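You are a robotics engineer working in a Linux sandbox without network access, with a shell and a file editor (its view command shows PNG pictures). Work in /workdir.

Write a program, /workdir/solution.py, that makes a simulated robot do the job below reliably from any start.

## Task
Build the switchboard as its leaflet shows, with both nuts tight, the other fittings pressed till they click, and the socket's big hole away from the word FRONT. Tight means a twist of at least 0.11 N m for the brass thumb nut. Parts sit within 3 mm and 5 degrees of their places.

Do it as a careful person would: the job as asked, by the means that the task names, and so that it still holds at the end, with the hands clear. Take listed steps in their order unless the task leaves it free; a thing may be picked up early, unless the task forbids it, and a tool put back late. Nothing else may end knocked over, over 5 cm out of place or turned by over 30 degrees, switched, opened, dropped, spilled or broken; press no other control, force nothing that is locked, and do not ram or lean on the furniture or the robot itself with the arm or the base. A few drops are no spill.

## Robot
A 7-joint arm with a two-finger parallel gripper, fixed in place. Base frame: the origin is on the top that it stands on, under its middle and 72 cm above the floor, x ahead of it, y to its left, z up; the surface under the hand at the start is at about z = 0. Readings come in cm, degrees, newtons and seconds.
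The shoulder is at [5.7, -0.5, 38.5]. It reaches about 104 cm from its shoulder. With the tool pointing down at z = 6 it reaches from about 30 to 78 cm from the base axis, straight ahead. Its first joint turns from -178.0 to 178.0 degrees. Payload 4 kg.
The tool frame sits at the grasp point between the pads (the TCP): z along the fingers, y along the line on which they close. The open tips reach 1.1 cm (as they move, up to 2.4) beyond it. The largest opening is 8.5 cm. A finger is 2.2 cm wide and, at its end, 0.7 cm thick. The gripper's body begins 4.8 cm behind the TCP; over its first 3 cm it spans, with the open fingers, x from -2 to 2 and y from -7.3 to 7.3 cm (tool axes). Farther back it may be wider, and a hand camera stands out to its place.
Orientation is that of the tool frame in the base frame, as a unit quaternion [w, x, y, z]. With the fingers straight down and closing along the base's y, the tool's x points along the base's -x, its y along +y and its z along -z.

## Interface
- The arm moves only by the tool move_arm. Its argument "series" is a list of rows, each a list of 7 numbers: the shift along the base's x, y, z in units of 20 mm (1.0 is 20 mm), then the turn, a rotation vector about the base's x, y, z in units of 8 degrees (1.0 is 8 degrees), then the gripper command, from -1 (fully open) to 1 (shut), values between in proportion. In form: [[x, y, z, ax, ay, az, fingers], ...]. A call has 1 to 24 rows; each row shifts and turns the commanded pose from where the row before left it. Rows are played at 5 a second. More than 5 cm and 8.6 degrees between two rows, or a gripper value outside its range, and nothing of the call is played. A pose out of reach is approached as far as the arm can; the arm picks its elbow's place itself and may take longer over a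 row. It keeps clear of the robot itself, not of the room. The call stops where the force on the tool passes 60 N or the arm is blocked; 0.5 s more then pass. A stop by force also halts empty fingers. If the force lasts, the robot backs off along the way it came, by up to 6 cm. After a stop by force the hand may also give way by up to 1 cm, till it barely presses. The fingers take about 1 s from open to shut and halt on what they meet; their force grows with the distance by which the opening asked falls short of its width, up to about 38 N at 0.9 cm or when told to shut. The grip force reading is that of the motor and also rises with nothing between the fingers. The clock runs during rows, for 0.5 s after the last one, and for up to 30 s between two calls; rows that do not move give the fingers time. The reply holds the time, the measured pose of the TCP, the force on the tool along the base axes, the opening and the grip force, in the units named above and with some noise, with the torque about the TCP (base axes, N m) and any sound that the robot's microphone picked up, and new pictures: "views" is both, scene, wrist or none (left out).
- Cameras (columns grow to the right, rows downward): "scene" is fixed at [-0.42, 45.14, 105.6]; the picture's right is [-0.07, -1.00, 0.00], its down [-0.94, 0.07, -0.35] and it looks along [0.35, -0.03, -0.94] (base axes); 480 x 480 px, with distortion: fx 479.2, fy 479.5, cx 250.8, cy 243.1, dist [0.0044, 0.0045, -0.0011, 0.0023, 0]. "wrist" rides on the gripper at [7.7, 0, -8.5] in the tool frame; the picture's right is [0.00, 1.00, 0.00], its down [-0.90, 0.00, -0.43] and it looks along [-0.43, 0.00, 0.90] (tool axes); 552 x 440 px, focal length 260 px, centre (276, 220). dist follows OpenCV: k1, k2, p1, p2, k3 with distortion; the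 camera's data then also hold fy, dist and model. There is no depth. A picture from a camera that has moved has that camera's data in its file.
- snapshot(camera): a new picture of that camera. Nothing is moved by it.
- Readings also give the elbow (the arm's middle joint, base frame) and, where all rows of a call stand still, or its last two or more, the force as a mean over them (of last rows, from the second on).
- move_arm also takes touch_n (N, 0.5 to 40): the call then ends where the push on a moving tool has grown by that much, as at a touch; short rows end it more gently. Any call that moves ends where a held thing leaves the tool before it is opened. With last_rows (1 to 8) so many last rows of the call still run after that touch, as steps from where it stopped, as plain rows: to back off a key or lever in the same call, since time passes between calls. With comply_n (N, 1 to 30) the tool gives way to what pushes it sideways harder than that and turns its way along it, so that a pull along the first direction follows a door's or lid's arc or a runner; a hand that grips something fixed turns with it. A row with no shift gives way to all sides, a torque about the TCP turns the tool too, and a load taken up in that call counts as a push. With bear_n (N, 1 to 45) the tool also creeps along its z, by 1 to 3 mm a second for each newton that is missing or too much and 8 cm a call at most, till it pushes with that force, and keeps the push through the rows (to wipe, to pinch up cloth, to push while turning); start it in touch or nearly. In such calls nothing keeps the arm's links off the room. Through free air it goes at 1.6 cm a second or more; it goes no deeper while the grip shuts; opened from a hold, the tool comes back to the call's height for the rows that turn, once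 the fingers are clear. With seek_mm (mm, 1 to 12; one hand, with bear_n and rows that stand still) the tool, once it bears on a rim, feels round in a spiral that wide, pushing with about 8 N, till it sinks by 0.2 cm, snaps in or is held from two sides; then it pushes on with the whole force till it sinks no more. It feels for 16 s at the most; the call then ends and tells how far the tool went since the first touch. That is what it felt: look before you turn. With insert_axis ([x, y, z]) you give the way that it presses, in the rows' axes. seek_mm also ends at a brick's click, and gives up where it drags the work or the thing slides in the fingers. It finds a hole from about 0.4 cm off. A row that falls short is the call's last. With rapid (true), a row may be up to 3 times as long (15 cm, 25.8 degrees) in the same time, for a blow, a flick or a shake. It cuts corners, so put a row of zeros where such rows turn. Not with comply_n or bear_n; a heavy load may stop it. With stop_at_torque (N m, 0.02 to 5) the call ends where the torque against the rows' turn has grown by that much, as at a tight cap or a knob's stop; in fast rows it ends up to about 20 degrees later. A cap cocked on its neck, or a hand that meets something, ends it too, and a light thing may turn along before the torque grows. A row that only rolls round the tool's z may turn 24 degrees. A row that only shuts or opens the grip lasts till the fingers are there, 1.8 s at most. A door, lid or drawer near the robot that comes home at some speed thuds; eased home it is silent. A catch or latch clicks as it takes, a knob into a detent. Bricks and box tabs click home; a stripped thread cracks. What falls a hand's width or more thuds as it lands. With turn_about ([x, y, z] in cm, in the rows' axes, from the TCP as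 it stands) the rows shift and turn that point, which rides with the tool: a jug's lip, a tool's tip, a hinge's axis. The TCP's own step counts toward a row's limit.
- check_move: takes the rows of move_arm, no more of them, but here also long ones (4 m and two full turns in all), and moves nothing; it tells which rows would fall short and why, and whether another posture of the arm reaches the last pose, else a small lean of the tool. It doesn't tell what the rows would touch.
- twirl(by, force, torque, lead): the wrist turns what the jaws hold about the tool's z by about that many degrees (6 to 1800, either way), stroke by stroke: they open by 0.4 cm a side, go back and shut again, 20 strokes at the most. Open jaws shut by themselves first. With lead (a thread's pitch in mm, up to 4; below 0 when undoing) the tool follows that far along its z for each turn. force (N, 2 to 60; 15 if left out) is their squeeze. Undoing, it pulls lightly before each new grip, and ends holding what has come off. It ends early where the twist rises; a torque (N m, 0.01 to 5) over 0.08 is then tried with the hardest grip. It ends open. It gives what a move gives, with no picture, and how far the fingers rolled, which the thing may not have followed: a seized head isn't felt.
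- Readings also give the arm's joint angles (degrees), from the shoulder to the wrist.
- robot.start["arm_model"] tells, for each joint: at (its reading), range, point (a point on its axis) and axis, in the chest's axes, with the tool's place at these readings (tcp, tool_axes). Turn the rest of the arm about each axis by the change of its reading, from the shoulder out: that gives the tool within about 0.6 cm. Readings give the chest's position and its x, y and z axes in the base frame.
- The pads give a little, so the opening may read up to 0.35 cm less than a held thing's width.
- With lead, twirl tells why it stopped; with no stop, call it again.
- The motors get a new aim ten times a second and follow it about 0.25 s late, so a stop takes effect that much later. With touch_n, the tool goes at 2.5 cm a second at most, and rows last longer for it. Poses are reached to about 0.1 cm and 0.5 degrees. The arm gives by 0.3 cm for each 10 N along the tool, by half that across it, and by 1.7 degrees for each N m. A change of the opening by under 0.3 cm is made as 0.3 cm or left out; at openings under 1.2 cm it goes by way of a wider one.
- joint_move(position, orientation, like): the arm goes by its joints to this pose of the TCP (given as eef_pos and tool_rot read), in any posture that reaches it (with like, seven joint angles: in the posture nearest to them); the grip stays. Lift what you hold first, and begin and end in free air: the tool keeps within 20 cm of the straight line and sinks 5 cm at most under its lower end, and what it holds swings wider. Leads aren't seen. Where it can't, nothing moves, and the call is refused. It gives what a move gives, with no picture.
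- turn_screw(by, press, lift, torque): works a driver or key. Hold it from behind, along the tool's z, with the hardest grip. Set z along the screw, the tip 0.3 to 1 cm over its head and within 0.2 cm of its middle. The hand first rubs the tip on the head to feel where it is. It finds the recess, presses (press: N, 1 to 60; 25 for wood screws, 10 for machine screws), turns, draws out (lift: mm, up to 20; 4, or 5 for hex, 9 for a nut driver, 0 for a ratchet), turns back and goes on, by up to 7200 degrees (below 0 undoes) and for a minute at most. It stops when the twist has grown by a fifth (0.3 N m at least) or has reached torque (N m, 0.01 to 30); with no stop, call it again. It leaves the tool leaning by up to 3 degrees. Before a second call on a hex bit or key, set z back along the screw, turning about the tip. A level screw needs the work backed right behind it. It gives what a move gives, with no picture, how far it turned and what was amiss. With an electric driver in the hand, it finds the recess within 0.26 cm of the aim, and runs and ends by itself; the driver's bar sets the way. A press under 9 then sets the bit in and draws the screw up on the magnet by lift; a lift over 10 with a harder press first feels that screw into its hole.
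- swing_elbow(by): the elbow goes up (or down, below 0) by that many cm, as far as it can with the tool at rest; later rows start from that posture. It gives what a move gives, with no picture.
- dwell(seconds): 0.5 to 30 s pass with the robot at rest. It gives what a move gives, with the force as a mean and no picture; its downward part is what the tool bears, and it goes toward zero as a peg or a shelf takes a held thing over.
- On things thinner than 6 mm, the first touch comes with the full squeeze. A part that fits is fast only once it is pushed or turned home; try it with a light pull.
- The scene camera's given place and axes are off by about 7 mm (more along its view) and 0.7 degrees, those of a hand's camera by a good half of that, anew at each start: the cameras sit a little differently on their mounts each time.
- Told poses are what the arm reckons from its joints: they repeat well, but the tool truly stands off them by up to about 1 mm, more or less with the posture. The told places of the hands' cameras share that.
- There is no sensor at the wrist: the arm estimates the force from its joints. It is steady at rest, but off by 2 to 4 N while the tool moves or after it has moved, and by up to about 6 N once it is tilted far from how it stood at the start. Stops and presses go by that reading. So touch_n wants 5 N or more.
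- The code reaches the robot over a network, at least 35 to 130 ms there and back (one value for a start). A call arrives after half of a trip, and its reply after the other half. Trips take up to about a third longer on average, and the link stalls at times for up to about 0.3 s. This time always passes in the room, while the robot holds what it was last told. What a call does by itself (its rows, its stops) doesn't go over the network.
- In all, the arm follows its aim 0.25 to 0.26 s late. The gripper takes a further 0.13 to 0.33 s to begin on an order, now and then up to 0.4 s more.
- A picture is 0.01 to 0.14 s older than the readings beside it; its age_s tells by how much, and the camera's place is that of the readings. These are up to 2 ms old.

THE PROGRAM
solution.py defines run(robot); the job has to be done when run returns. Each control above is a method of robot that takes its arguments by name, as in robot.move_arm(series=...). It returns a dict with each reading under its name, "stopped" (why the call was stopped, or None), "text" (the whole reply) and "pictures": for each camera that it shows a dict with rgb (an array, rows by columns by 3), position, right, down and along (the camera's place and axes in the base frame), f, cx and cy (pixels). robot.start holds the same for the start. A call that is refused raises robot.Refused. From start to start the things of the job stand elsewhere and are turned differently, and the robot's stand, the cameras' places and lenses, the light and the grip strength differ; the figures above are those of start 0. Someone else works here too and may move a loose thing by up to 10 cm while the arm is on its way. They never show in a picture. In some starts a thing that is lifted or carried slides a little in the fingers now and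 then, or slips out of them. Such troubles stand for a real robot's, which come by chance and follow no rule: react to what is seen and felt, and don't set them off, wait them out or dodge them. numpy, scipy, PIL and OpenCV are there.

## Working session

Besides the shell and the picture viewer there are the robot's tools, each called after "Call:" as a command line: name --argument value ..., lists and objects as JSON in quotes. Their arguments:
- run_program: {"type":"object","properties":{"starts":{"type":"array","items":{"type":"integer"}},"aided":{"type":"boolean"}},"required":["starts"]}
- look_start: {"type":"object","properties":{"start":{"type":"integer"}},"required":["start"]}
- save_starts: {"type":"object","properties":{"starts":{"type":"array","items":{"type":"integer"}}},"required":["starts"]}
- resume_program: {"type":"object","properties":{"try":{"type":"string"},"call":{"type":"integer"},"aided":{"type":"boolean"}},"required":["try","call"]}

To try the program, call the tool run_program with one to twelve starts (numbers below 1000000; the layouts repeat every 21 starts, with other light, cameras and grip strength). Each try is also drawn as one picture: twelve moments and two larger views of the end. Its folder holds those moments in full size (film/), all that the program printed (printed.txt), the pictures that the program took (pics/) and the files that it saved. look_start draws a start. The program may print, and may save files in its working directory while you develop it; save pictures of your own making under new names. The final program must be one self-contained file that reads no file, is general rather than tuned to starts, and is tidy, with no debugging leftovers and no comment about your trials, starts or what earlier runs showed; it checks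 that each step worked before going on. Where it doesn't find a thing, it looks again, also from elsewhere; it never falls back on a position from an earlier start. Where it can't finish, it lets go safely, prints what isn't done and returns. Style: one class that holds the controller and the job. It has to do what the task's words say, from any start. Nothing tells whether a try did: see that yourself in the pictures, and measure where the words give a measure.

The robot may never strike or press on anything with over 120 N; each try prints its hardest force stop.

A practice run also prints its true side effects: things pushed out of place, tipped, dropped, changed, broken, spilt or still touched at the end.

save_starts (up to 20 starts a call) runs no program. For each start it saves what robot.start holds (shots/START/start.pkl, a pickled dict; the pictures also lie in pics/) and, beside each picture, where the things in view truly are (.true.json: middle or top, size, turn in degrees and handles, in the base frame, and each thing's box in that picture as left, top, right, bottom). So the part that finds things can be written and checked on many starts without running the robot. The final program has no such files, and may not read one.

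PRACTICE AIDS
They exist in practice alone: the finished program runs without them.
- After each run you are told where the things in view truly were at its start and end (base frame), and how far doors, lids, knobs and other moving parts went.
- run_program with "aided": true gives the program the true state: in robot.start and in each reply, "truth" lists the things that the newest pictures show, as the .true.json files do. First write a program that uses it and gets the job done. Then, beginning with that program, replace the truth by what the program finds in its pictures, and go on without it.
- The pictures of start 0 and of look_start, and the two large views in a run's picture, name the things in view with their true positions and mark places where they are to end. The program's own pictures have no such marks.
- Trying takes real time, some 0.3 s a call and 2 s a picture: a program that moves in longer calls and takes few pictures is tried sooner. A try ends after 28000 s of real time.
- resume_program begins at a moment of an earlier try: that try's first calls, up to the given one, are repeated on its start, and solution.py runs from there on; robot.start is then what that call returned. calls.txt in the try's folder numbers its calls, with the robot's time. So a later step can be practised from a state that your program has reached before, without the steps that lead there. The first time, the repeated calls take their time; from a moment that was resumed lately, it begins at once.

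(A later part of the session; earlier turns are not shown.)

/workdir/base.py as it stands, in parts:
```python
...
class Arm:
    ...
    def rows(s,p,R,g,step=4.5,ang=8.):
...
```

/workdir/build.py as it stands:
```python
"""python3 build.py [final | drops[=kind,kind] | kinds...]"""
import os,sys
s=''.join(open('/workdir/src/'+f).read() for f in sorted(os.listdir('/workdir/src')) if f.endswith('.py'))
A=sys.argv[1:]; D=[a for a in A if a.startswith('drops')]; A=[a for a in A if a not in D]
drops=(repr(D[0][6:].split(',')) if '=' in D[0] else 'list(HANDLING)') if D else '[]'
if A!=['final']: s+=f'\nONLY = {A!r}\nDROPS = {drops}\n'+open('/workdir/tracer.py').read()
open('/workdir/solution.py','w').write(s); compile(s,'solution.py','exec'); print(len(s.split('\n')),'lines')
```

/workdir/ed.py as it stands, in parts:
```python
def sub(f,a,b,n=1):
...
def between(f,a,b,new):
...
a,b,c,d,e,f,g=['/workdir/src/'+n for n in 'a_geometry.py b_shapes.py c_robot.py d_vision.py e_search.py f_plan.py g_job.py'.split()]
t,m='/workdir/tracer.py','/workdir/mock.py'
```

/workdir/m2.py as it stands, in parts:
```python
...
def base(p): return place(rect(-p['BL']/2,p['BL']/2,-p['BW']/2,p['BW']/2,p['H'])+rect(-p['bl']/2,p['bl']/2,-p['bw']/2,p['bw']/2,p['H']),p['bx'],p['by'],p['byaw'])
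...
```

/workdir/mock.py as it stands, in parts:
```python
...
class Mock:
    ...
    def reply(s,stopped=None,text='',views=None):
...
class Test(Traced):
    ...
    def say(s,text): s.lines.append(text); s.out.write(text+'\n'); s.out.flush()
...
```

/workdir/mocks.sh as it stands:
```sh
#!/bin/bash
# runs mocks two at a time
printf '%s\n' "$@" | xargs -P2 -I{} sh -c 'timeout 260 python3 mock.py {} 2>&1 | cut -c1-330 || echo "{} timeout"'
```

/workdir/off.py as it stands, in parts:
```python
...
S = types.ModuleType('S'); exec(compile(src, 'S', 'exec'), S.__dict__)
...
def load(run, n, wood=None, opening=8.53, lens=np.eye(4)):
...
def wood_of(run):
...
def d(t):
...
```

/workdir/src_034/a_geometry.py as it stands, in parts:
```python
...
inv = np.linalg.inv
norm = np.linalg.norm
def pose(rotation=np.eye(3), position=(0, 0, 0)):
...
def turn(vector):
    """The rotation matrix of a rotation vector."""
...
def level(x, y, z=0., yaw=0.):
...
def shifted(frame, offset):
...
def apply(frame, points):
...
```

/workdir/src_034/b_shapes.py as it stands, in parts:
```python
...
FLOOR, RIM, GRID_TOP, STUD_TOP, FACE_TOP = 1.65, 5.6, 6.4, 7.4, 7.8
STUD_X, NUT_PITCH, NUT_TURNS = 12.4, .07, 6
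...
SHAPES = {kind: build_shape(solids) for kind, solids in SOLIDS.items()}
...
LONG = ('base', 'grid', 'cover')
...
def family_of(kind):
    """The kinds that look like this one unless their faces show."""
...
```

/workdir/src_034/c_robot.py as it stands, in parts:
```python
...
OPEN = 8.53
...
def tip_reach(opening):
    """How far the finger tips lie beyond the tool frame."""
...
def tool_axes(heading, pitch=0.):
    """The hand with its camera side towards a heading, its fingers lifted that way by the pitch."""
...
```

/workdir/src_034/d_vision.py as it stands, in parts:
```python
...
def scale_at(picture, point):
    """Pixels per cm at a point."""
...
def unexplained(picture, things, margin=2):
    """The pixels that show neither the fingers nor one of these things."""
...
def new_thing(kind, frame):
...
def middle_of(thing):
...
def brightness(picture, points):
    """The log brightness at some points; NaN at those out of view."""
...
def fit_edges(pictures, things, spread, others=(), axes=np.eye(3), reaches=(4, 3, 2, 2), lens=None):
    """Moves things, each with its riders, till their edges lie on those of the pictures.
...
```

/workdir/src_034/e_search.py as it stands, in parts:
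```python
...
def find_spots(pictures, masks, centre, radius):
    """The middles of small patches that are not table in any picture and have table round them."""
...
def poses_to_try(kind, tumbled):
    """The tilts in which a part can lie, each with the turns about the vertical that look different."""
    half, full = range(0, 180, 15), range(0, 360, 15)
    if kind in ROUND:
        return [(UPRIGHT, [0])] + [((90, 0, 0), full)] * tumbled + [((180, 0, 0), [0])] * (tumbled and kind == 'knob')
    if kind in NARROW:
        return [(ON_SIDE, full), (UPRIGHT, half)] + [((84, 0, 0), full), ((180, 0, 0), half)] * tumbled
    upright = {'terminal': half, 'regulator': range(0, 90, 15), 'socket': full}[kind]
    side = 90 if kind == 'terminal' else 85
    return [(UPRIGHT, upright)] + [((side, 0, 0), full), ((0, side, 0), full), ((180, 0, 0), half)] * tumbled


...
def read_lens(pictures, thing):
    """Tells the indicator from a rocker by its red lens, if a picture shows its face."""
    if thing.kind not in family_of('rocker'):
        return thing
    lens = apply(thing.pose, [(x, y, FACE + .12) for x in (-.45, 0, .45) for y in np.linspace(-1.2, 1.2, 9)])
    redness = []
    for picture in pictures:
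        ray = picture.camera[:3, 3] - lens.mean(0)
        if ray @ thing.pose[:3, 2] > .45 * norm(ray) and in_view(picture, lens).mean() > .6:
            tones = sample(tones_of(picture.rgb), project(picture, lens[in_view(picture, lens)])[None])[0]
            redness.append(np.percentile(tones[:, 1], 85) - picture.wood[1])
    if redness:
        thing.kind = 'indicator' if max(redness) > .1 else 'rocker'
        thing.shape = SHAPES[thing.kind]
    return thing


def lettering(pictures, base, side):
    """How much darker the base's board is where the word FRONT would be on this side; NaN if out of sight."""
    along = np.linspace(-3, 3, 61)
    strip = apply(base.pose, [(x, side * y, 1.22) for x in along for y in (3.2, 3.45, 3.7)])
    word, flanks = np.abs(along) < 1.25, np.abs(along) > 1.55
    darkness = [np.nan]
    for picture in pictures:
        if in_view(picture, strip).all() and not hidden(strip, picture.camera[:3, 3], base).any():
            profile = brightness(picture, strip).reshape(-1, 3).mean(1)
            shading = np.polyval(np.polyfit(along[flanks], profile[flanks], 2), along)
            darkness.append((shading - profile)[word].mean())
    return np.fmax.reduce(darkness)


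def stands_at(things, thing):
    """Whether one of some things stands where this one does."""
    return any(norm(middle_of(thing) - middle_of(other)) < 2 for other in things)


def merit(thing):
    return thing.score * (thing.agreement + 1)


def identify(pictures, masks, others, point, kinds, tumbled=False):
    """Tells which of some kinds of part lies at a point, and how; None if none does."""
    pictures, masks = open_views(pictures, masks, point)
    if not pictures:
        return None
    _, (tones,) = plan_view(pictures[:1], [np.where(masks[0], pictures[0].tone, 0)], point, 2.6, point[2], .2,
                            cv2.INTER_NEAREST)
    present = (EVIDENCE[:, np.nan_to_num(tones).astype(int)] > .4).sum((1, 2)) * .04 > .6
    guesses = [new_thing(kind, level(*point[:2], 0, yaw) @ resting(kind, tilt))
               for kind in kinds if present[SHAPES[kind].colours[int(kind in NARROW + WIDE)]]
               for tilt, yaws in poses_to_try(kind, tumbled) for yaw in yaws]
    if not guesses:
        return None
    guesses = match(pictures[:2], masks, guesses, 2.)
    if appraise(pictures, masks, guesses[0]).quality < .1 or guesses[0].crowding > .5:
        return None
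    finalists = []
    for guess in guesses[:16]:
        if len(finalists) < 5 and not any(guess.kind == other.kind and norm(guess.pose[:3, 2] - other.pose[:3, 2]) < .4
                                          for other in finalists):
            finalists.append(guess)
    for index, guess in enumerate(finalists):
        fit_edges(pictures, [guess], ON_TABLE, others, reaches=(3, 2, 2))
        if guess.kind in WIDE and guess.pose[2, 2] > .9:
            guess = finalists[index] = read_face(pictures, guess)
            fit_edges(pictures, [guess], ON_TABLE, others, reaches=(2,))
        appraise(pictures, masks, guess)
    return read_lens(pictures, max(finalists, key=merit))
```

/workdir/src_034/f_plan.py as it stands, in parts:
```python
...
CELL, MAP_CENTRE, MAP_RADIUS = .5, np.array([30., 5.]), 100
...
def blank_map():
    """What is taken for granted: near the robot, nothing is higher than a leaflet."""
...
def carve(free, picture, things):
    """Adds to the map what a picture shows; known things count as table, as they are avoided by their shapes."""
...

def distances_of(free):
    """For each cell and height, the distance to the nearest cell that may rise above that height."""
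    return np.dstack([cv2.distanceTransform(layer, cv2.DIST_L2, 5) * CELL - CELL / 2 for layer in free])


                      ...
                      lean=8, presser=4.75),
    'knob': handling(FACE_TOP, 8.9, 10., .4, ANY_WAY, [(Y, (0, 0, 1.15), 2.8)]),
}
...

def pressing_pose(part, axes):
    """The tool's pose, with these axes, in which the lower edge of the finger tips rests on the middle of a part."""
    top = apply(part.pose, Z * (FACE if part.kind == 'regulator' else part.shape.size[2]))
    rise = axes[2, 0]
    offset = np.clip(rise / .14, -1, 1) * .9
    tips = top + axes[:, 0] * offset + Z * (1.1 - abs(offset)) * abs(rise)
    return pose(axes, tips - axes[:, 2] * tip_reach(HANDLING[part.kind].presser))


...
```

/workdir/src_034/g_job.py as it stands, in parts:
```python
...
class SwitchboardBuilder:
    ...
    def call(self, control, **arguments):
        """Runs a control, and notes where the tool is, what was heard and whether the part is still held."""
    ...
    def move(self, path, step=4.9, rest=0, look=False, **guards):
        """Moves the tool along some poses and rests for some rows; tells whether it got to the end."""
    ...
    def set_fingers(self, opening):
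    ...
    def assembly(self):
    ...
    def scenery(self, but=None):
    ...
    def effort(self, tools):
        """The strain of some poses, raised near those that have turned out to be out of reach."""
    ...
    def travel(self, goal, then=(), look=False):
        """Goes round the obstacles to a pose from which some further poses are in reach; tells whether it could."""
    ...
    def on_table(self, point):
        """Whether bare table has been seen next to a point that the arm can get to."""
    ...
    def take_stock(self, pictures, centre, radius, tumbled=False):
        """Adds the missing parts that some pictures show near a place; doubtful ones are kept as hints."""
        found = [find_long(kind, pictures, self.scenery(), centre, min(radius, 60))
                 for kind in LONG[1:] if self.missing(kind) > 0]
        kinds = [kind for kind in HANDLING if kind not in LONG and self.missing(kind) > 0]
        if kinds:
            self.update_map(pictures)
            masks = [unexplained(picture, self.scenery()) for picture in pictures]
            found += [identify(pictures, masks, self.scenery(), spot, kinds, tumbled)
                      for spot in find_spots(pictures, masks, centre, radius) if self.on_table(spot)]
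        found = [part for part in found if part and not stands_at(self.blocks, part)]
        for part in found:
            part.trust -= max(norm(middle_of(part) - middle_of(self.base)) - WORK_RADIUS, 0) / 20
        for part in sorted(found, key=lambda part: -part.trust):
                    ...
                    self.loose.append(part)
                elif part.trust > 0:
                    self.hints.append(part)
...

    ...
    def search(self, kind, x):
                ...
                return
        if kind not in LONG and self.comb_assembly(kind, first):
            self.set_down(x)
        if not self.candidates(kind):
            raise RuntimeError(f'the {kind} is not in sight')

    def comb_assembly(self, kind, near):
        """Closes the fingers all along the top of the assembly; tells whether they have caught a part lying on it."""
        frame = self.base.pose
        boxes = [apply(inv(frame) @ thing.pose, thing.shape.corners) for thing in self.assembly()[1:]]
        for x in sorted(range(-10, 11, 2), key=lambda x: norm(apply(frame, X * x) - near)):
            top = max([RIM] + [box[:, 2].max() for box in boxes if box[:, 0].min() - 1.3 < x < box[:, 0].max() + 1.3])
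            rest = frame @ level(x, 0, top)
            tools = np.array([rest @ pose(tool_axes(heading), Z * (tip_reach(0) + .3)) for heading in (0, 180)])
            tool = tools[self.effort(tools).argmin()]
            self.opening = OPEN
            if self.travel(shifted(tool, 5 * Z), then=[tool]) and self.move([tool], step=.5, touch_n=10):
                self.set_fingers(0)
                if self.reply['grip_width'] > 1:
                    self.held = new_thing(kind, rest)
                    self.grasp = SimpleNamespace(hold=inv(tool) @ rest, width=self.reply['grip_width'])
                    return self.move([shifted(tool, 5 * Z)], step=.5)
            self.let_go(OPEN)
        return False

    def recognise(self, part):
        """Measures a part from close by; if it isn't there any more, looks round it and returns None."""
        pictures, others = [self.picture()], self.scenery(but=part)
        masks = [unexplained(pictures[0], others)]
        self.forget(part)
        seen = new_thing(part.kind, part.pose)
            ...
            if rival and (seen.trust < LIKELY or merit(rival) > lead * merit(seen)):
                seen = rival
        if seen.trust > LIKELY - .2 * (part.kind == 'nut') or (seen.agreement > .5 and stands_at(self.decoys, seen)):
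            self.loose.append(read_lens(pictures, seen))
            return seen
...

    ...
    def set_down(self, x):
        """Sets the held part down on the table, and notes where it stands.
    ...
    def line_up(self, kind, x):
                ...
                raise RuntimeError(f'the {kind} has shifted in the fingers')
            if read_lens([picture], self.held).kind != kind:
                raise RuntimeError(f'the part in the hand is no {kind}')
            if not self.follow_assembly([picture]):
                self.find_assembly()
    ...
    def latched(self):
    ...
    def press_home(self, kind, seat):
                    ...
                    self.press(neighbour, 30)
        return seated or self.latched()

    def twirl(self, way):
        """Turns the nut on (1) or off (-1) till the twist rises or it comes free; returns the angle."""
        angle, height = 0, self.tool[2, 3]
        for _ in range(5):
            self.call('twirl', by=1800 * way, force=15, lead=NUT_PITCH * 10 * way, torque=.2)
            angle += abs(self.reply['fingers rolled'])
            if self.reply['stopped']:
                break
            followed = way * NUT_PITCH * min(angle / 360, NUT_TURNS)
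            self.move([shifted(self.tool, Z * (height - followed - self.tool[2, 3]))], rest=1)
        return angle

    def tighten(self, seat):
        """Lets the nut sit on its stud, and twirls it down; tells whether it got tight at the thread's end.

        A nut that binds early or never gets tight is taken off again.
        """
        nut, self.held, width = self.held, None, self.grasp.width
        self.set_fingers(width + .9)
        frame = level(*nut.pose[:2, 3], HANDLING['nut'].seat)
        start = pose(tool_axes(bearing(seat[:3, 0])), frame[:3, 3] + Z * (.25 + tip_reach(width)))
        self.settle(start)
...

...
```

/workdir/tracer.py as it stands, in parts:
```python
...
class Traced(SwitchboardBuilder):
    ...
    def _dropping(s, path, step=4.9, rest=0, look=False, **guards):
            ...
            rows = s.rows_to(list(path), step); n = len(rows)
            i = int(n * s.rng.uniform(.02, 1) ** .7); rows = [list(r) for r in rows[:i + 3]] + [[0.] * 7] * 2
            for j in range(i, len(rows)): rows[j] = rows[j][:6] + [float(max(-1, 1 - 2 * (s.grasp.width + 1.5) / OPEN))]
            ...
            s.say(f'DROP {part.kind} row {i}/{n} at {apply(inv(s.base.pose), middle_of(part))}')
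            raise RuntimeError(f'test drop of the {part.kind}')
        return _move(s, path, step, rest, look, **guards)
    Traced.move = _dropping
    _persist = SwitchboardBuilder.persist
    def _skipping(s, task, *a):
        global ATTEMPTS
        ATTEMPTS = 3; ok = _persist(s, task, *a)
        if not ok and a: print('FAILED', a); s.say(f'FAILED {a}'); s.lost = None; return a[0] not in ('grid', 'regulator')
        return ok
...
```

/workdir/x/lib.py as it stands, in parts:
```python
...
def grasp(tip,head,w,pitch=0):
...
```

View /workdir/v/a.png

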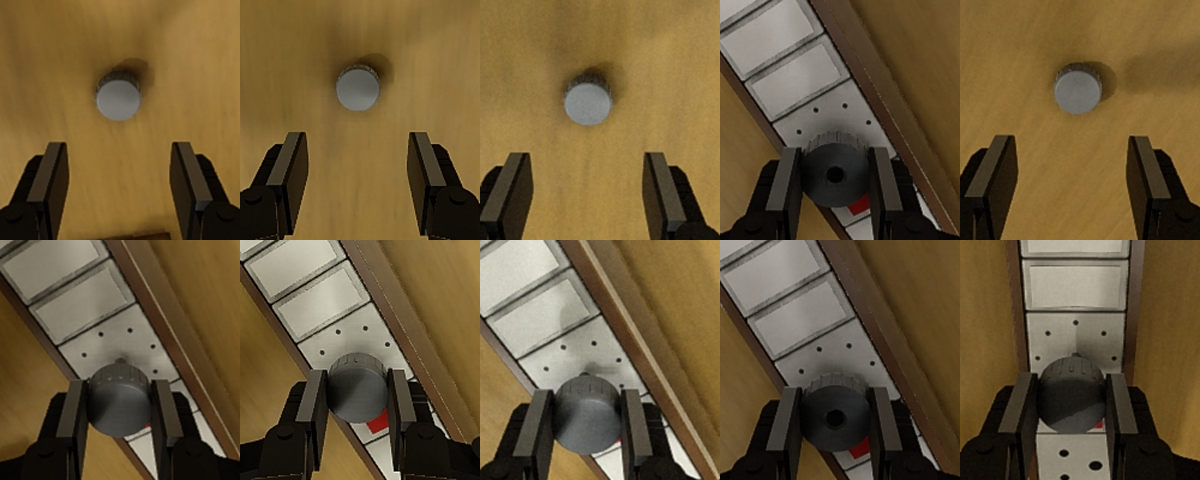

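```bash
cd /workdir && cat ed.py && cat > e48.py <<'E'
from ed import *
# marks
sub(e, '''    """Tells the indicator from a rocker by its red lens, if a picture shows its face."""
    if thing.kind not in family_of('rocker'):
        return thing
''', '''    """Tells the indicator from a rocker by its red lens, if a picture shows its face."""
''')
sub(e, '''        thing.shape = SHAPES[thing.kind]
    return thing
''', '''        thing.shape = SHAPES[thing.kind]


def turn_over(thing):
    thing.pose = thing.pose @ pose(turn(X * 180), 2 * thing.shape.middle)


def read_bore(pictures, knob):
    """Tells the knob's underside from its top by the dark bore, if a picture shows either."""
    circle = np.array([turn(Z * angle) @ X for angle in range(0, 360, 30)])
    wrong_way = 0
    for picture, side in product(pictures, (-1, 1)):
        face = shifted(knob.pose, knob.pose[:3, 2] * (side > 0) * knob.shape.size[2])
        ray = picture.camera[:3, 3] - face[:3, 3]
        facing = side * ray @ face[:3, 2] / norm(ray)
        middle, ring = (brightness(picture, apply(face, circle * radius)) for radius in (.15, .8))
        if facing * scale_at(picture, face[:3, 3]) > 5 and not np.isnan([middle, ring]).any():
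            wrong_way += side * facing * np.clip(np.percentile(ring, 25) - middle.min() - .2, -.2, .4)
    if wrong_way > 0:
        turn_over(knob)


def read_marks(pictures, thing):
    """Settles what a part's outline leaves open."""
    if thing.kind == 'knob':
        read_bore(pictures, thing)
    elif thing.kind in family_of('rocker'):
        read_lens(pictures, thing)
    return thing
''')
sub(e, 'return read_lens(pictures, max(finalists', 'return read_marks(pictures, max(finalists')
sub(e, "[((90, 0, 0), full)] * tumbled + [((180, 0, 0), [0])] * (tumbled and kind == 'knob')", "[((90, 0, 0), half)] * tumbled")
sub(g, 'self.loose.append(read_lens(pictures, seen))', 'self.loose.append(read_marks(pictures, seen))')
sub(g, '''                seen = rival
''', '''                if rival.kind == 'knob' and rival.pose[:3, 2] @ seen.pose[:3, 2] < 0:
                    turn_over(rival)
                seen = rival
''')
sub(g, '''            if read_lens([picture], self.held).kind != kind:
                raise RuntimeError(f'the part in the hand is no {kind}')
''', '''            self.grasp.hold = inv(self.tool) @ read_marks([picture], self.held).pose
            if self.held.kind != kind or self.held.pose[2, 2] < 0:
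                raise RuntimeError(f'the part in the hand is no upright {kind}')
''')
sub(f, "[(Y, (0, 0, 1.15), 2.8)]),", "[(Y, (0, 0, 1.15), 2.8), (Z, (0, 0, .75), 1.5)]),")
sub(g, "        return seated or self.latched()\n", "        return self.latched() or (seated and kind != 'knob')\n")
# bulk
sub(f, '''def distances_of(free):''', '''def over_table(picture, free):
    """The pixels that don't look towards a large patch of the map where no table has ever been seen."""
    bulk = cv2.morphologyEx(1 - free[0], cv2.MORPH_OPEN, np.ones((21, 21), np.uint8))
    cells = np.c_[np.eye(4)[:, :2] * CELL, [*(MAP_CENTRE - MAP_RADIUS), 0, 1]]
    onto = np.c_[np.eye(3)[:, :2] * picture.focal, [*picture.centre, 1]] @ picture.inverse[:3] @ cells
    return cv2.warpPerspective(cv2.dilate(bulk, np.ones((3, 3), np.uint8)), onto, picture.clear.shape[::-1]) == 0


def distances_of(free):''')
sub(g, "masks = [unexplained(picture, self.scenery()) for picture in pictures]",
    "masks = [unexplained(picture, self.scenery()) & (over_table(picture, self.free) | (not tumbled))\n                     for picture in pictures]")
sub(g, "masks = [unexplained(pictures[0], others)]", "masks = [unexplained(pictures[0], others) & over_table(pictures[0], self.free)]")
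# twirl
between(g, "    def twirl(self, way):", "    def tighten(self", '''    def twirl(self, way):
        """Turns the nut on (1) or off (-1) till the twist rises or it comes free; returns the angle.

        The hand creeps along the stud as it twirls, so its height is set anew every few strokes.
        """
        angle, height = 0, self.tool[2, 3]
        for _ in range(12):
            self.call('twirl', by=450 * way, force=15, lead=NUT_PITCH * 10 * way, torque=.2)
            angle += abs(self.reply['fingers rolled'])
            if 'shut on nothing' in (self.reply['stopped'] or ''):
                self.set_fingers(self.opening)
            elif self.reply['stopped']:
                break
            followed = way * NUT_PITCH * min(angle / 360, NUT_TURNS)
            self.move([shifted(self.tool, Z * (height - followed - self.tool[2, 3]))], rest=1)
        return angle

''')
sub(g, "Z * (.25 + tip_reach(width))", "Z * (.18 + tip_reach(width))")
# comb
sub(g, '''        if kind not in LONG and self.comb_assembly(kind, first):
            self.set_down(x)
''', '''        if self.comb_assembly(kind, first):
            self.set_down(x)
''')
between(g, "    def comb_assembly(self", "    def recognise(self", '''    def comb_assembly(self, kind, near):
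        """Closes the fingers all over the assembly; tells whether they have caught a part that lies on or in it."""
        frame = self.base.pose
        least = 5.1 if kind in LONG else 1
        for rest in sorted(comb_places(kind, self.assembly()), key=lambda rest: norm(rest[:2, 3] - near[:2])):
            across = 90 * (rest[2, 3] < frame[2, 3] + RIM)
            tools = np.array([rest @ pose(tool_axes(across + heading), Z * (tip_reach(least) + .3))
                              for heading in (0, 180)])
            tool = tools[self.effort(tools).argmin()]
            above = shifted(tool, Z * (FACE_TOP + 4 - rest[2, 3]))
            self.opening = OPEN
            if not self.travel(above, then=[tool]):
                continue
            if self.move([tool], step=.5, touch_n=10):
                self.set_fingers(0)
                if self.reply['grip_width'] > least:
                    self.held = new_thing(kind, rest)
                    self.grasp = SimpleNamespace(hold=inv(tool) @ rest, width=self.reply['grip_width'])
                    return self.move([above], step=.5)
                self.set_fingers(OPEN)
            self.move([above], step=2)
        return False

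''')
sub(f, '''def pressing_pose(part, axes):''', '''def comb_places(kind, assembly):
    """The poses, on top of the assembly and in the base's open trough, at which to feel for a lost part."""
    frame, places = assembly[0].pose, []
    boxes = [apply(inv(frame) @ thing.pose, thing.shape.corners) for thing in assembly[1:]]
    spots = [(0, y) for y in (0, 2.4, -2.4)] if kind in LONG else [(x, 0) for x in range(-10, 11, 2)]
    for x, y in spots:
        top = max([RIM] + [box[:, 2].max() for box in boxes if box[:, 0].min() - 1.3 < x < box[:, 0].max() + 1.3])
        places.append((x, y, min(top, FACE_TOP + .2)))
    places += [(x, 0, FLOOR + .1) for x in np.linspace(-5, 5, 5) if kind == 'terminal']
    places += [(0, 0, GRID_TOP)] * (kind == 'cover')
    return [frame @ level(*place) for place in places]


def pressing_pose(part, axes):''')
sub(t, "i = int(n * s.rng.uniform(.02, 1) ** .7); rows = [list(r) for r in rows[:i + 3]] + [[0.] * 7] * 2",
       "i = int(np.clip(s.rng.uniform(-1, 8), 0, max(n - s.rng.integers(2, 7), 0))); rows = [list(r) for r in rows[:i + 3]] + [[0.] * 7] * 2")
sub(t, '''        if not ok and a: print('FAILED', a); s.say(f'FAILED {a}'); s.lost = None; return a[0] not in ('grid', 'regulator')''',
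'''        if a:
            seen = {}
            for _, _, o in s.robot.log[getattr(s, 'mark', 0):]:
                for q in o.get('truth') or []:
                    if a[0] in q['name'] and ('knob' in q['name']) == (a[0] == 'knob'): seen[q['name'], *np.round(np.array(q['centre']) / 2)] = (apply(inv(s.base.pose), q['centre']).round(1).tolist(), q.get('tilt'))
            s.mark = len(s.robot.log); s.say(f'TRUE {a} {list(seen.values())}')
        if not ok and a: print('FAILED', a); s.say(f'FAILED {a}'); s.lost = None; return a[0] not in ('grid', 'regulator')''')
sub(t, "raise RuntimeError(f'test drop of the {part.kind}')", "raise RuntimeError('DROP')")
sub(t, "    Traced.move = _dropping\n", "    Traced.move = _dropping\n    _print = print\n    def print(*a):\n        if 'DROP' not in str(a[0]): _print(*a)\n")
E
PYTHONPATH=. python3 e48.py && python3 build.py && cat > x2.py <<'E'
from off import *
run = '034_start149'; w = wood_of(run); P = np.array([44.9, 53.4, 1.4])
free = S.blank_map()
for n in (2,3,5,6,8,9,10,12,15,19,23): S.carve(free, load(run, n, w), [])
for pair in ((453, 455), (460, 462), (487, 489), (522, 526)):
    pics = [load(run, n, w) for n in pair]
    for p in pics: S.carve(free, p, [])
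    masks = [p.clear & S.over_table(p, free) for p in pics]
    if pair[0] == 453: cv2.imwrite('v/a.png', np.hstack([np.where(m[..., None], p.rgb[..., ::-1], p.rgb[..., ::-1] // 2 + [0, 0, 90]).astype(np.uint8) for p, m in zip(pics, masks)]))
    spots = S.find_spots(pics, masks, P, 10); print(pair, spots)
    for s in spots: print('  ', d(S.identify(pics, masks, [], s, ['knob'], True)))
E
python3 x2.py
```

```text
def sub(f,a,b,n=1):
    s=open(f).read(); assert s.count(a)>=1,(f,a); open(f,'w').write(s.replace(a,b) if n==0 else s.replace(a,b,n))
def between(f,a,b,new):
    s=open(f).read(); i=s.index(a); j=s.index(b,i); open(f,'w').write(s[:i]+new+s[j:])
a,b,c,d,e,f,g=['/workdir/src/'+n for n in 'a_geometry.py b_shapes.py c_robot.py d_vision.py e_search.py f_plan.py g_job.py'.split()]
t,m='/workdir/tracer.py','/workdir/mock.py'
2081 lines
(453, 455) [array([45.4, 53.9,  0.8])]
   knob[45.14 53.85  1.32] z[0.23 0.97 0.  ] ag0.42 q0.55 cr0.38 si1.00 tr0.59
(460, 462) [array([45.1, 53.6,  0.8])]
   knob[45.3  53.79  1.32] z[ 0.31  0.95 -0.  ] ag0.49 q0.55 cr0.17 si0.78 tr0.87
(487, 489) [array([45.4, 54.2,  0.8])]
   knob[45.42 54.15  0.75] z[-0. -0.  1.] ag0.42 q0.63 cr0.14 si0.99 tr0.88
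(522, 526) [array([44.8, 54.8,  0.8]), array([39.4, 58.4,  0.8])]
   knob[44.77 54.42  1.32] z[-0.21 -0.98  0.  ] ag0.60 q0.85 cr0.32 si1.00 tr0.88
   None
```

View /workdir/v/a.png

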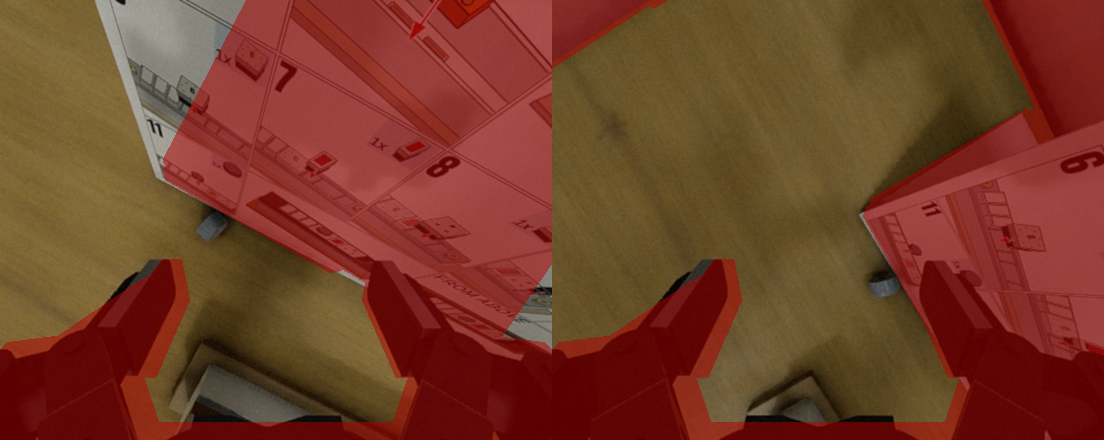

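```bash
cd /workdir && cat > x3.py <<'E'
from off import *
import re
K = {148:(31.5,31.2),150:(30.2,29.3),151:(30.2,26.3),152:(30.3,41.2),153:(26.2,29.6),154:(31.4,-25.8),155:(30.6,38.7),156:(24.9,39.6),157:(31.7,26.3),159:(30.6,4.8)}
for st, xy in K.items():
    run = f'034_start{st}'; w = wood_of(run)
    ns = sorted(int(os.path.basename(f).split('_')[0]) for f in glob.glob(f'runs/{run}/pics/*_wrist.png'))
    for n in ns[-1:] if st != 155 else ns[-4:-1]:
        p = load(run, n, w, 2.7); best = None
        for dx in (-.5, 0, .5):
            for dy in (-.5, 0, .5):
                k = S.new_thing('knob', S.level(xy[0] + dx, xy[1] + dy, 10)); S.fit_edges([p], [k], (.5, .5, .2, 1, 1, 1), reaches=(5, 3, 2))
                if not best or k.agreement > best.agreement: best = k
        k = best; circle = np.array([S.turn(S.Z * a) @ S.X for a in range(0, 360, 30)]); face = S.shifted(k.pose, S.Z * 1.5)
        m, r = (S.brightness(p, S.apply(face, circle * q)) for q in (.15, .8))
        print(st, n, round(k.agreement, 2), 'contrast', np.round(np.percentile(r, 25) - m.min(), 2), 'up after', S.read_marks([p], k).pose[2, 2].round(1))
run = '034_start155'; w = wood_of(run)
for n in (391, 393, 395):
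    p = load(run, n, w); 
    for s in S.find_spots([p], [p.clear], p.tool[:3, 3], 40): print(n, d(S.identify([p], [p.clear], [], s, ['knob'], True)))
E
python3 x3.py; ./mocks.sh 6 12 7,s3,m12 6,a6 2>&1 | tail -20
```

```text
148 434 0.59 contrast -0.21 up after 1.0
150 392 0.55 contrast nan up after 1.0
151 398 0.78 contrast -0.22 up after 1.0
152 396 0.74 contrast -0.21 up after 1.0
153 387 0.72 contrast -0.3 up after 1.0
154 398 0.62 contrast nan up after 1.0
155 402 0.52 contrast 1.41 up after -1.0
155 411 0.48 contrast 1.1 up after -1.0
155 412 0.53 contrast 1.23 up after -1.0
156 426 0.72 contrast nan up after 1.0
157 420 0.74 contrast -0.48 up after 1.0
159 414 0.61 contrast -0.07 up after 1.0
391 None
391 knob[68.56 65.53  0.75] z[ 0. -0.  1.] ag0.58 q0.77 cr0.39 si0.34 tr0.27
391 knob[32.62 67.16  0.75] z[ 0.  0. -1.] ag0.47 q0.93 cr0.19 si1.00 tr0.89
393 None
393 None
393 None
393 knob[32.8  67.11  0.75] z[ 0. -0. -1.] ag0.53 q0.83 cr0.17 si1.00 tr0.96
393 None
395 None
395 None
395 None
395 None
395 None
395 knob[32.71 66.94  0.75] z[-0. -0. -1.] ag0.49 q0.89 cr0.14 si1.00 tr0.95
The switchboard is built.
== 12 t 963 compute 88 calls 340 pics 44 lifts 20 refusals 0 noway 0 swings 12 [] []
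Setback: the nut slipped out of the fingers.
The switchboard is built.
== 7,s3,m12 t 988 compute 82 calls 386 pics 50 lifts 23 refusals 18 noway 0 swings 8 ['moved grid', 'joint at its end', 'joint at its end', 'joint_move', 'joint at its end', 'joint at its end'] []
```

```bash
cd /workdir && cat > e49.py <<'E'
from ed import *
sub(e, '''> 5 and not np.isnan([middle, ring]).any():
            wrong_way += side * facing * np.clip(np.percentile(ring, 25) - middle.min() - .2, -.2, .4)''',
'''> 5 and np.isnan([middle, ring]).mean() < .3:
            wrong_way += side * facing * np.clip(np.nanpercentile(ring, 25) - np.nanmin(middle) - .2, -.2, .4)''')
E
PYTHONPATH=. python3 e49.py; python3 x3.py | head -12 | cut -d' ' -f1,2,8 | tr '\n' ';'; cat mocks.sh; grep -n "twirl" -A14 mock.py | head -40; python3 build.py; ./mocks.sh 6 6,a6 2>&1 | tail -12 | cut -c1-250
```

```text
148 434 1.0;150 392 1.0;151 398 1.0;152 396 1.0;153 387 1.0;154 398 1.0;155 402 -1.0;155 411 -1.0;155 412 -1.0;156 426 1.0;157 420 1.0;159 414 1.0;#!/bin/bash
# runs mocks two at a time
printf '%s\n' "$@" | xargs -P2 -I{} sh -c 'timeout 260 python3 mock.py {} 2>&1 | cut -c1-330 || echo "{} timeout"'
116:    def twirl(s,**k):
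117-        s.tick(); s.t+=160; t=min((t for t in s.things if t.kind=='nut'),key=lambda t:norm(t.pose[:3,3]-s.T[:3,3])); t.pose[2,3]=6.4; t.fast=1; s.T=shifted(s.T,-.45*Z); d=s.rng.uniform(-200,0)-s.q[4]-s.q[6]; path=np.array([s.T@level(0,0,0,-a) for a in np.linspace(0,d,30)]); s.cmd=s.T=path[-1]
118-        for G in path: s.q=ik(s.q,G)
119-        return {**s.reply('the twist at the wrist rose to the torque asked for'), 'fingers rolled': 2180}
120-    def joint_move(s,position,orientation,like): s.t+=4; s.warn.append('joint_move'); s.q=ik(ik(np.array(like),s.T),s.T); return s.reply()
121-ATTEMPTS=2
122-class Test(Traced):
123-    k=0
124-    def say(s,text): s.lines.append(text); s.out.write(text+'\n'); s.out.flush()
125-    def dump(s): pass
126-    def picture(s):
127-        s.k+=1
128-        if s.k<=8: return pic(s.robot.r.L[s.k],s.lens,s.wood)
129-        return super().picture()
130-    def update_map(s,pictures):
2081 lines
```

```bash
cd /workdir && sed -n '130,175p' mock.py | cut -c1-260; ls -t x/ | head -3; f=$(ls -t x/* | head -1); grep -c . $f; grep -n "=====\|!!" $f | tail -8 | cut -c1-200; tail -5 $f | cut -c1-220
```

```text
    def update_map(s,pictures):
        if not hasattr(s,'P0'): s.P0=pictures[:8]
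        super().update_map(s.P0)
if __name__=='__main__':
  for a in sys.argv[1:]:
    st,*ev=a.split(','); m=Mock(st,[({'s':'slip','m':'move','a':'on'}[e[0]],int(e[1:])) for e in ev]); b=Test(m); b.out=open(f'v/trace{st}.txt','w')
    try: b.build()
    except Exception: print(_tb.format_exc())
    pickle.dump(b.free,open(f'v/free{st}.pkl','wb'))
    print('==',a,f't {m.t:.0f} compute {m.comp:.0f} calls {b.robot.n} pics {m.pics} lifts {m.lifts} refusals {m.refusals} noway {sum("travel() -> False" in l for l in b.lines)} swings {m.swings}',m.warn[:6],[t.kind for t in m.things if t.kind not in('base','gr
e6.py
e5.py
e4.py
50
    press(a,B@flat(-4*2.35,0,180,4.2)@G,'rocker'); away(a,6)
    P=flat(12.4,49.62,51); a.pick(P@G,4.5,z=16)
    press(a,B@flat(-.5*2.35,0,180,4.2)@G,'reg'); away(a,6)
    P=flat(40,31.68,-90.2); G=grasp([0,0,.2],0,5.8)
    a.save()
```

```bash
cd /workdir && (time timeout 280 python3 mock.py 6) 2>&1 | cut -c1-250 | tail -8; grep -n "=====\|!!" v/trace6.txt | tail -8 | cut -c1-200; tail -6 v/trace6.txt | cut -c1-220
```

```text
real	4m40.034s
user	4m38.650s
sys	0m0.692s
53:===== ('nut', -12.4) t=101.0
71:===== ('nut', 12.4) t=286.4
237:!! #179 t505 search: the nut is not in sight
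405:!! #292 t719 search: the nut is not in sight
572:!! #406 t936 search: the nut is not in sight
738:!! #518 t1150 search: the nut is not in sight
907:!! #634 t1369 search: the nut is not in sight
1074:!! #746 t1580 search: the nut is not in sight
    socket[32.89 56.74  1.8 ] y-96.6 up1.00 ag0.55 tr0.93
    regulator[25.78 54.22  2.35] y-19.4 up1.00 ag0.40 tr0.75
    hint rocker[ 38.46 -19.12   1.1 ] y90.9 up0.05 ag0.53 tr0.14
#757 t1603 travel() -> True P[25.65 19.78 17.38][ -11.   17. -147.] q[  92   40   51  123  -22   47 -118] 
  #758 swing q[  72   32   21  122    2   44 -144]
#761 t1613 travel() -> True P[21.96 23.6  19.5 ][  0.   0. 124.] q[ 11  34 -62 132  49  42  72] 
```

```bash
cd /workdir && sed -n '1,80p' v/trace6.txt | grep -i "nut" | cut -c1-200; sed -n '1,30p' mock.py | cut -c1-240
```

```text
    nut[10.01 45.25  0.45] y0.1 up1.00 ag0.49 tr1.08
===== ('nut', -12.4) t=101.0
#50 t105 recognise() -> nut[ 9.99 45.22  0.45] y0.1 up1.00 ag0.79 tr1.39 
#57 t115 measure_hold(pic) -> True [-0.02 -0.02  2.59] rot[ 0.4  0.  -0. ] nut[26.62 40.99  8.91] y-123.0 up1.00 ag0.86 tr1.39
#66 t286 complete(nut, -12.4, 0) -> None 
===== ('nut', 12.4) t=286.4
from kin import *
import json
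ONLY=[]; DROPS=list(HANDLING) if 'DROPS' in __import__('os').environ else []
exec(open('/workdir/tracer.py').read())
MEAN={c:LOOKS[LOOKS[:,0]==c][0,2:5] for c in range(ANY)}; MEAN[ANY]=np.array([.1,-.03,-.1])
def rgb_of(t): g=t[0]; return np.clip(np.exp([g+t[1],g,g-t[2]])-6,0,255)
def ik(q,G):
    for it in range(6):
        T,J,_=fk(q); er=err(T,G)
        if norm(er)<2e-3: break
        dq=np.degrees(J.T@np.linalg.solve(J@J.T+2e-5*np.eye(6),er)); q=q+dq*min(1,15/np.abs(dq).max())
    return q
class Mock:
    Refused=ZeroDivisionError
    def __init__(s,st,events=()):
        f,s.lens,s.wood,good=pickle.load(open(f'v/fit{st}.pkl','rb')); s.L=pickle.load(open(f,'rb')); s.things=truth(s.L)
        s.T=tool_of(s.L[0]); s.cmd=s.T.copy(); s.w=OPEN; s.t=0; s.held=None; s.start=s.L[0]; s.base=[t for t in s.things if t.kind=='base'][0]
        s.pics=0; s.cpu=time.process_time(); s.comp=0; s.events=list(events); s.rng=np.random.default_rng(1); s.lifts=0; s.warn=[]; s.q=np.array(s.L[0]['joint angles']); s.refusals=0; s.swings=0
    def render(s):
        k=1.5; cam=s.T@pose(np.array([[0,1,0],[-.9023,0,-.4311],[-.4311,0,.9023]]).T,CAMERA)
        P=SimpleNamespace(inverse=inv(cam@s.lens),focal=260*k,centre=np.array([276,220])*k-.5); H,W=int(440*k),int(552*k)
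        im=np.tile(rgb_of(s.wood).astype(np.float32),(H,W,1)); zb=np.zeros((H,W),np.float32)
        extra=new_thing('nut',s.base.pose); extra.shape=build_shape([block(.3,.8,1.2,1.2,DARK,x,-3.4) for x in np.linspace(-1.2,1.2,6)])
        for t in s.things+[extra]:
            sh=t.shape; C=apply(P.inverse@t.pose,sh.corners); px=project(P,apply(t.pose,sh.corners)); N=sh.normals@(P.inverse@t.pose)[:3,:3].T; Nw=sh.normals@t.pose[:3,:3].T
            for i in range(len(N)):
                a,b=sh.face_start[i:i+2]; d=N[i]@C[a]
                if d>=0 or C[a:b,2].min()<1: continue
                lo=np.clip(np.floor(px[a:b].min(0)).astype(int),0,[W,H]); hi=np.clip(np.ceil(px[a:b].max(0)).astype(int)+1,0,[W,H])
                if (hi<=lo).any(): continue
```

```bash
cd /workdir && python3 - <<'E' 2>&1 | cut -c1-250
import sys; sys.argv=['x']
exec(open('mock.py').read().split("if __name__")[0])
m=Mock('6'); print([(t.kind, middle_of(t).round(1).tolist()) for t in m.things if t.kind=='nut'])
E
grep -n "hint\|take_stock" v/trace6.txt | head -12 | cut -c1-160
```

```text
[('nut', [10.0, 45.2, 0.4]), ('nut', [19.9, 4.2, 0.4])]
6:#15 t40 take_stock([8], [26.   28.67  3.7 ], 65) -> None 
19:    hint rocker[ 38.46 -19.12   1.1 ] y90.9 up0.05 ag0.53 tr0.14
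75:#70 t292 take_stock([2], [36.06 39.96  0.  ], 24) -> None 
85:    hint rocker[ 38.46 -19.12   1.1 ] y90.9 up0.05 ag0.53 tr0.14
89:#74 t300 take_stock([2], [15.5  49.09  0.  ], 24) -> None 
99:    hint rocker[ 38.46 -19.12   1.1 ] y90.9 up0.05 ag0.53 tr0.14
103:#79 t315 take_stock([2], [19.75 19.67  0.  ], 24) -> None 
113:    hint rocker[ 38.46 -19.12   1.1 ] y90.9 up0.05 ag0.53 tr0.14
118:#84 t326 take_stock([2], [ 3.89 23.91  0.  ], 24) -> None 
128:    hint rocker[ 38.46 -19.12   1.1 ] y90.9 up0.05 ag0.53 tr0.14
132:#89 t338 take_stock([2], [50.53 22.74  0.  ], 24) -> None 
142:    hint rocker[ 38.46 -19.12   1.1 ] y90.9 up0.05 ag0.53 tr0.14
```

```bash
cd /workdir && cat > e50.py <<'E'
from ed import *
between(g, "            masks = [unexplained(picture, self.scenery()) & (over", "        found = [part for part in found if", '''            plain = np.array([unexplained(picture, self.scenery()) for picture in pictures])
            trimmed = [plain & [over_table(picture, self.free) for picture in pictures]] if tumbled else []
            found += [identify(pictures, masks, self.scenery(), spot, kinds, tumbled) for masks in [plain, *trimmed]
                      for spot in find_spots(pictures, masks, centre, radius) if self.on_table(spot)]
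''')
sub(g, "elif part.trust > 0:", "elif part.trust > 0 and not stands_at(self.hints, part):")
sub(g, '''        masks = [unexplained(pictures[0], others) & over_table(pictures[0], self.free)]
''', '''        masks = [unexplained(picture, others) & (over_table(picture, self.free) | ~unexplained(picture, [part]))
                 for picture in pictures]
''')
E
PYTHONPATH=. python3 e50.py; python3 build.py; ./mocks.sh 6 6,a6 2>&1 | tail -12 | cut -c1-250; python3 build.py drops
```

```text
2082 lines
The switchboard is built.
== 6 t 941 compute 76 calls 349 pics 49 lifts 20 refusals 3 noway 0 swings 11 [] []
Setback: the rocker slipped out of the fingers.
The switchboard is built.
== 6,a6 t 1133 compute 120 calls 437 pics 75 lifts 22 refusals 3 noway 0 swings 16 [] []
2082 lines
```

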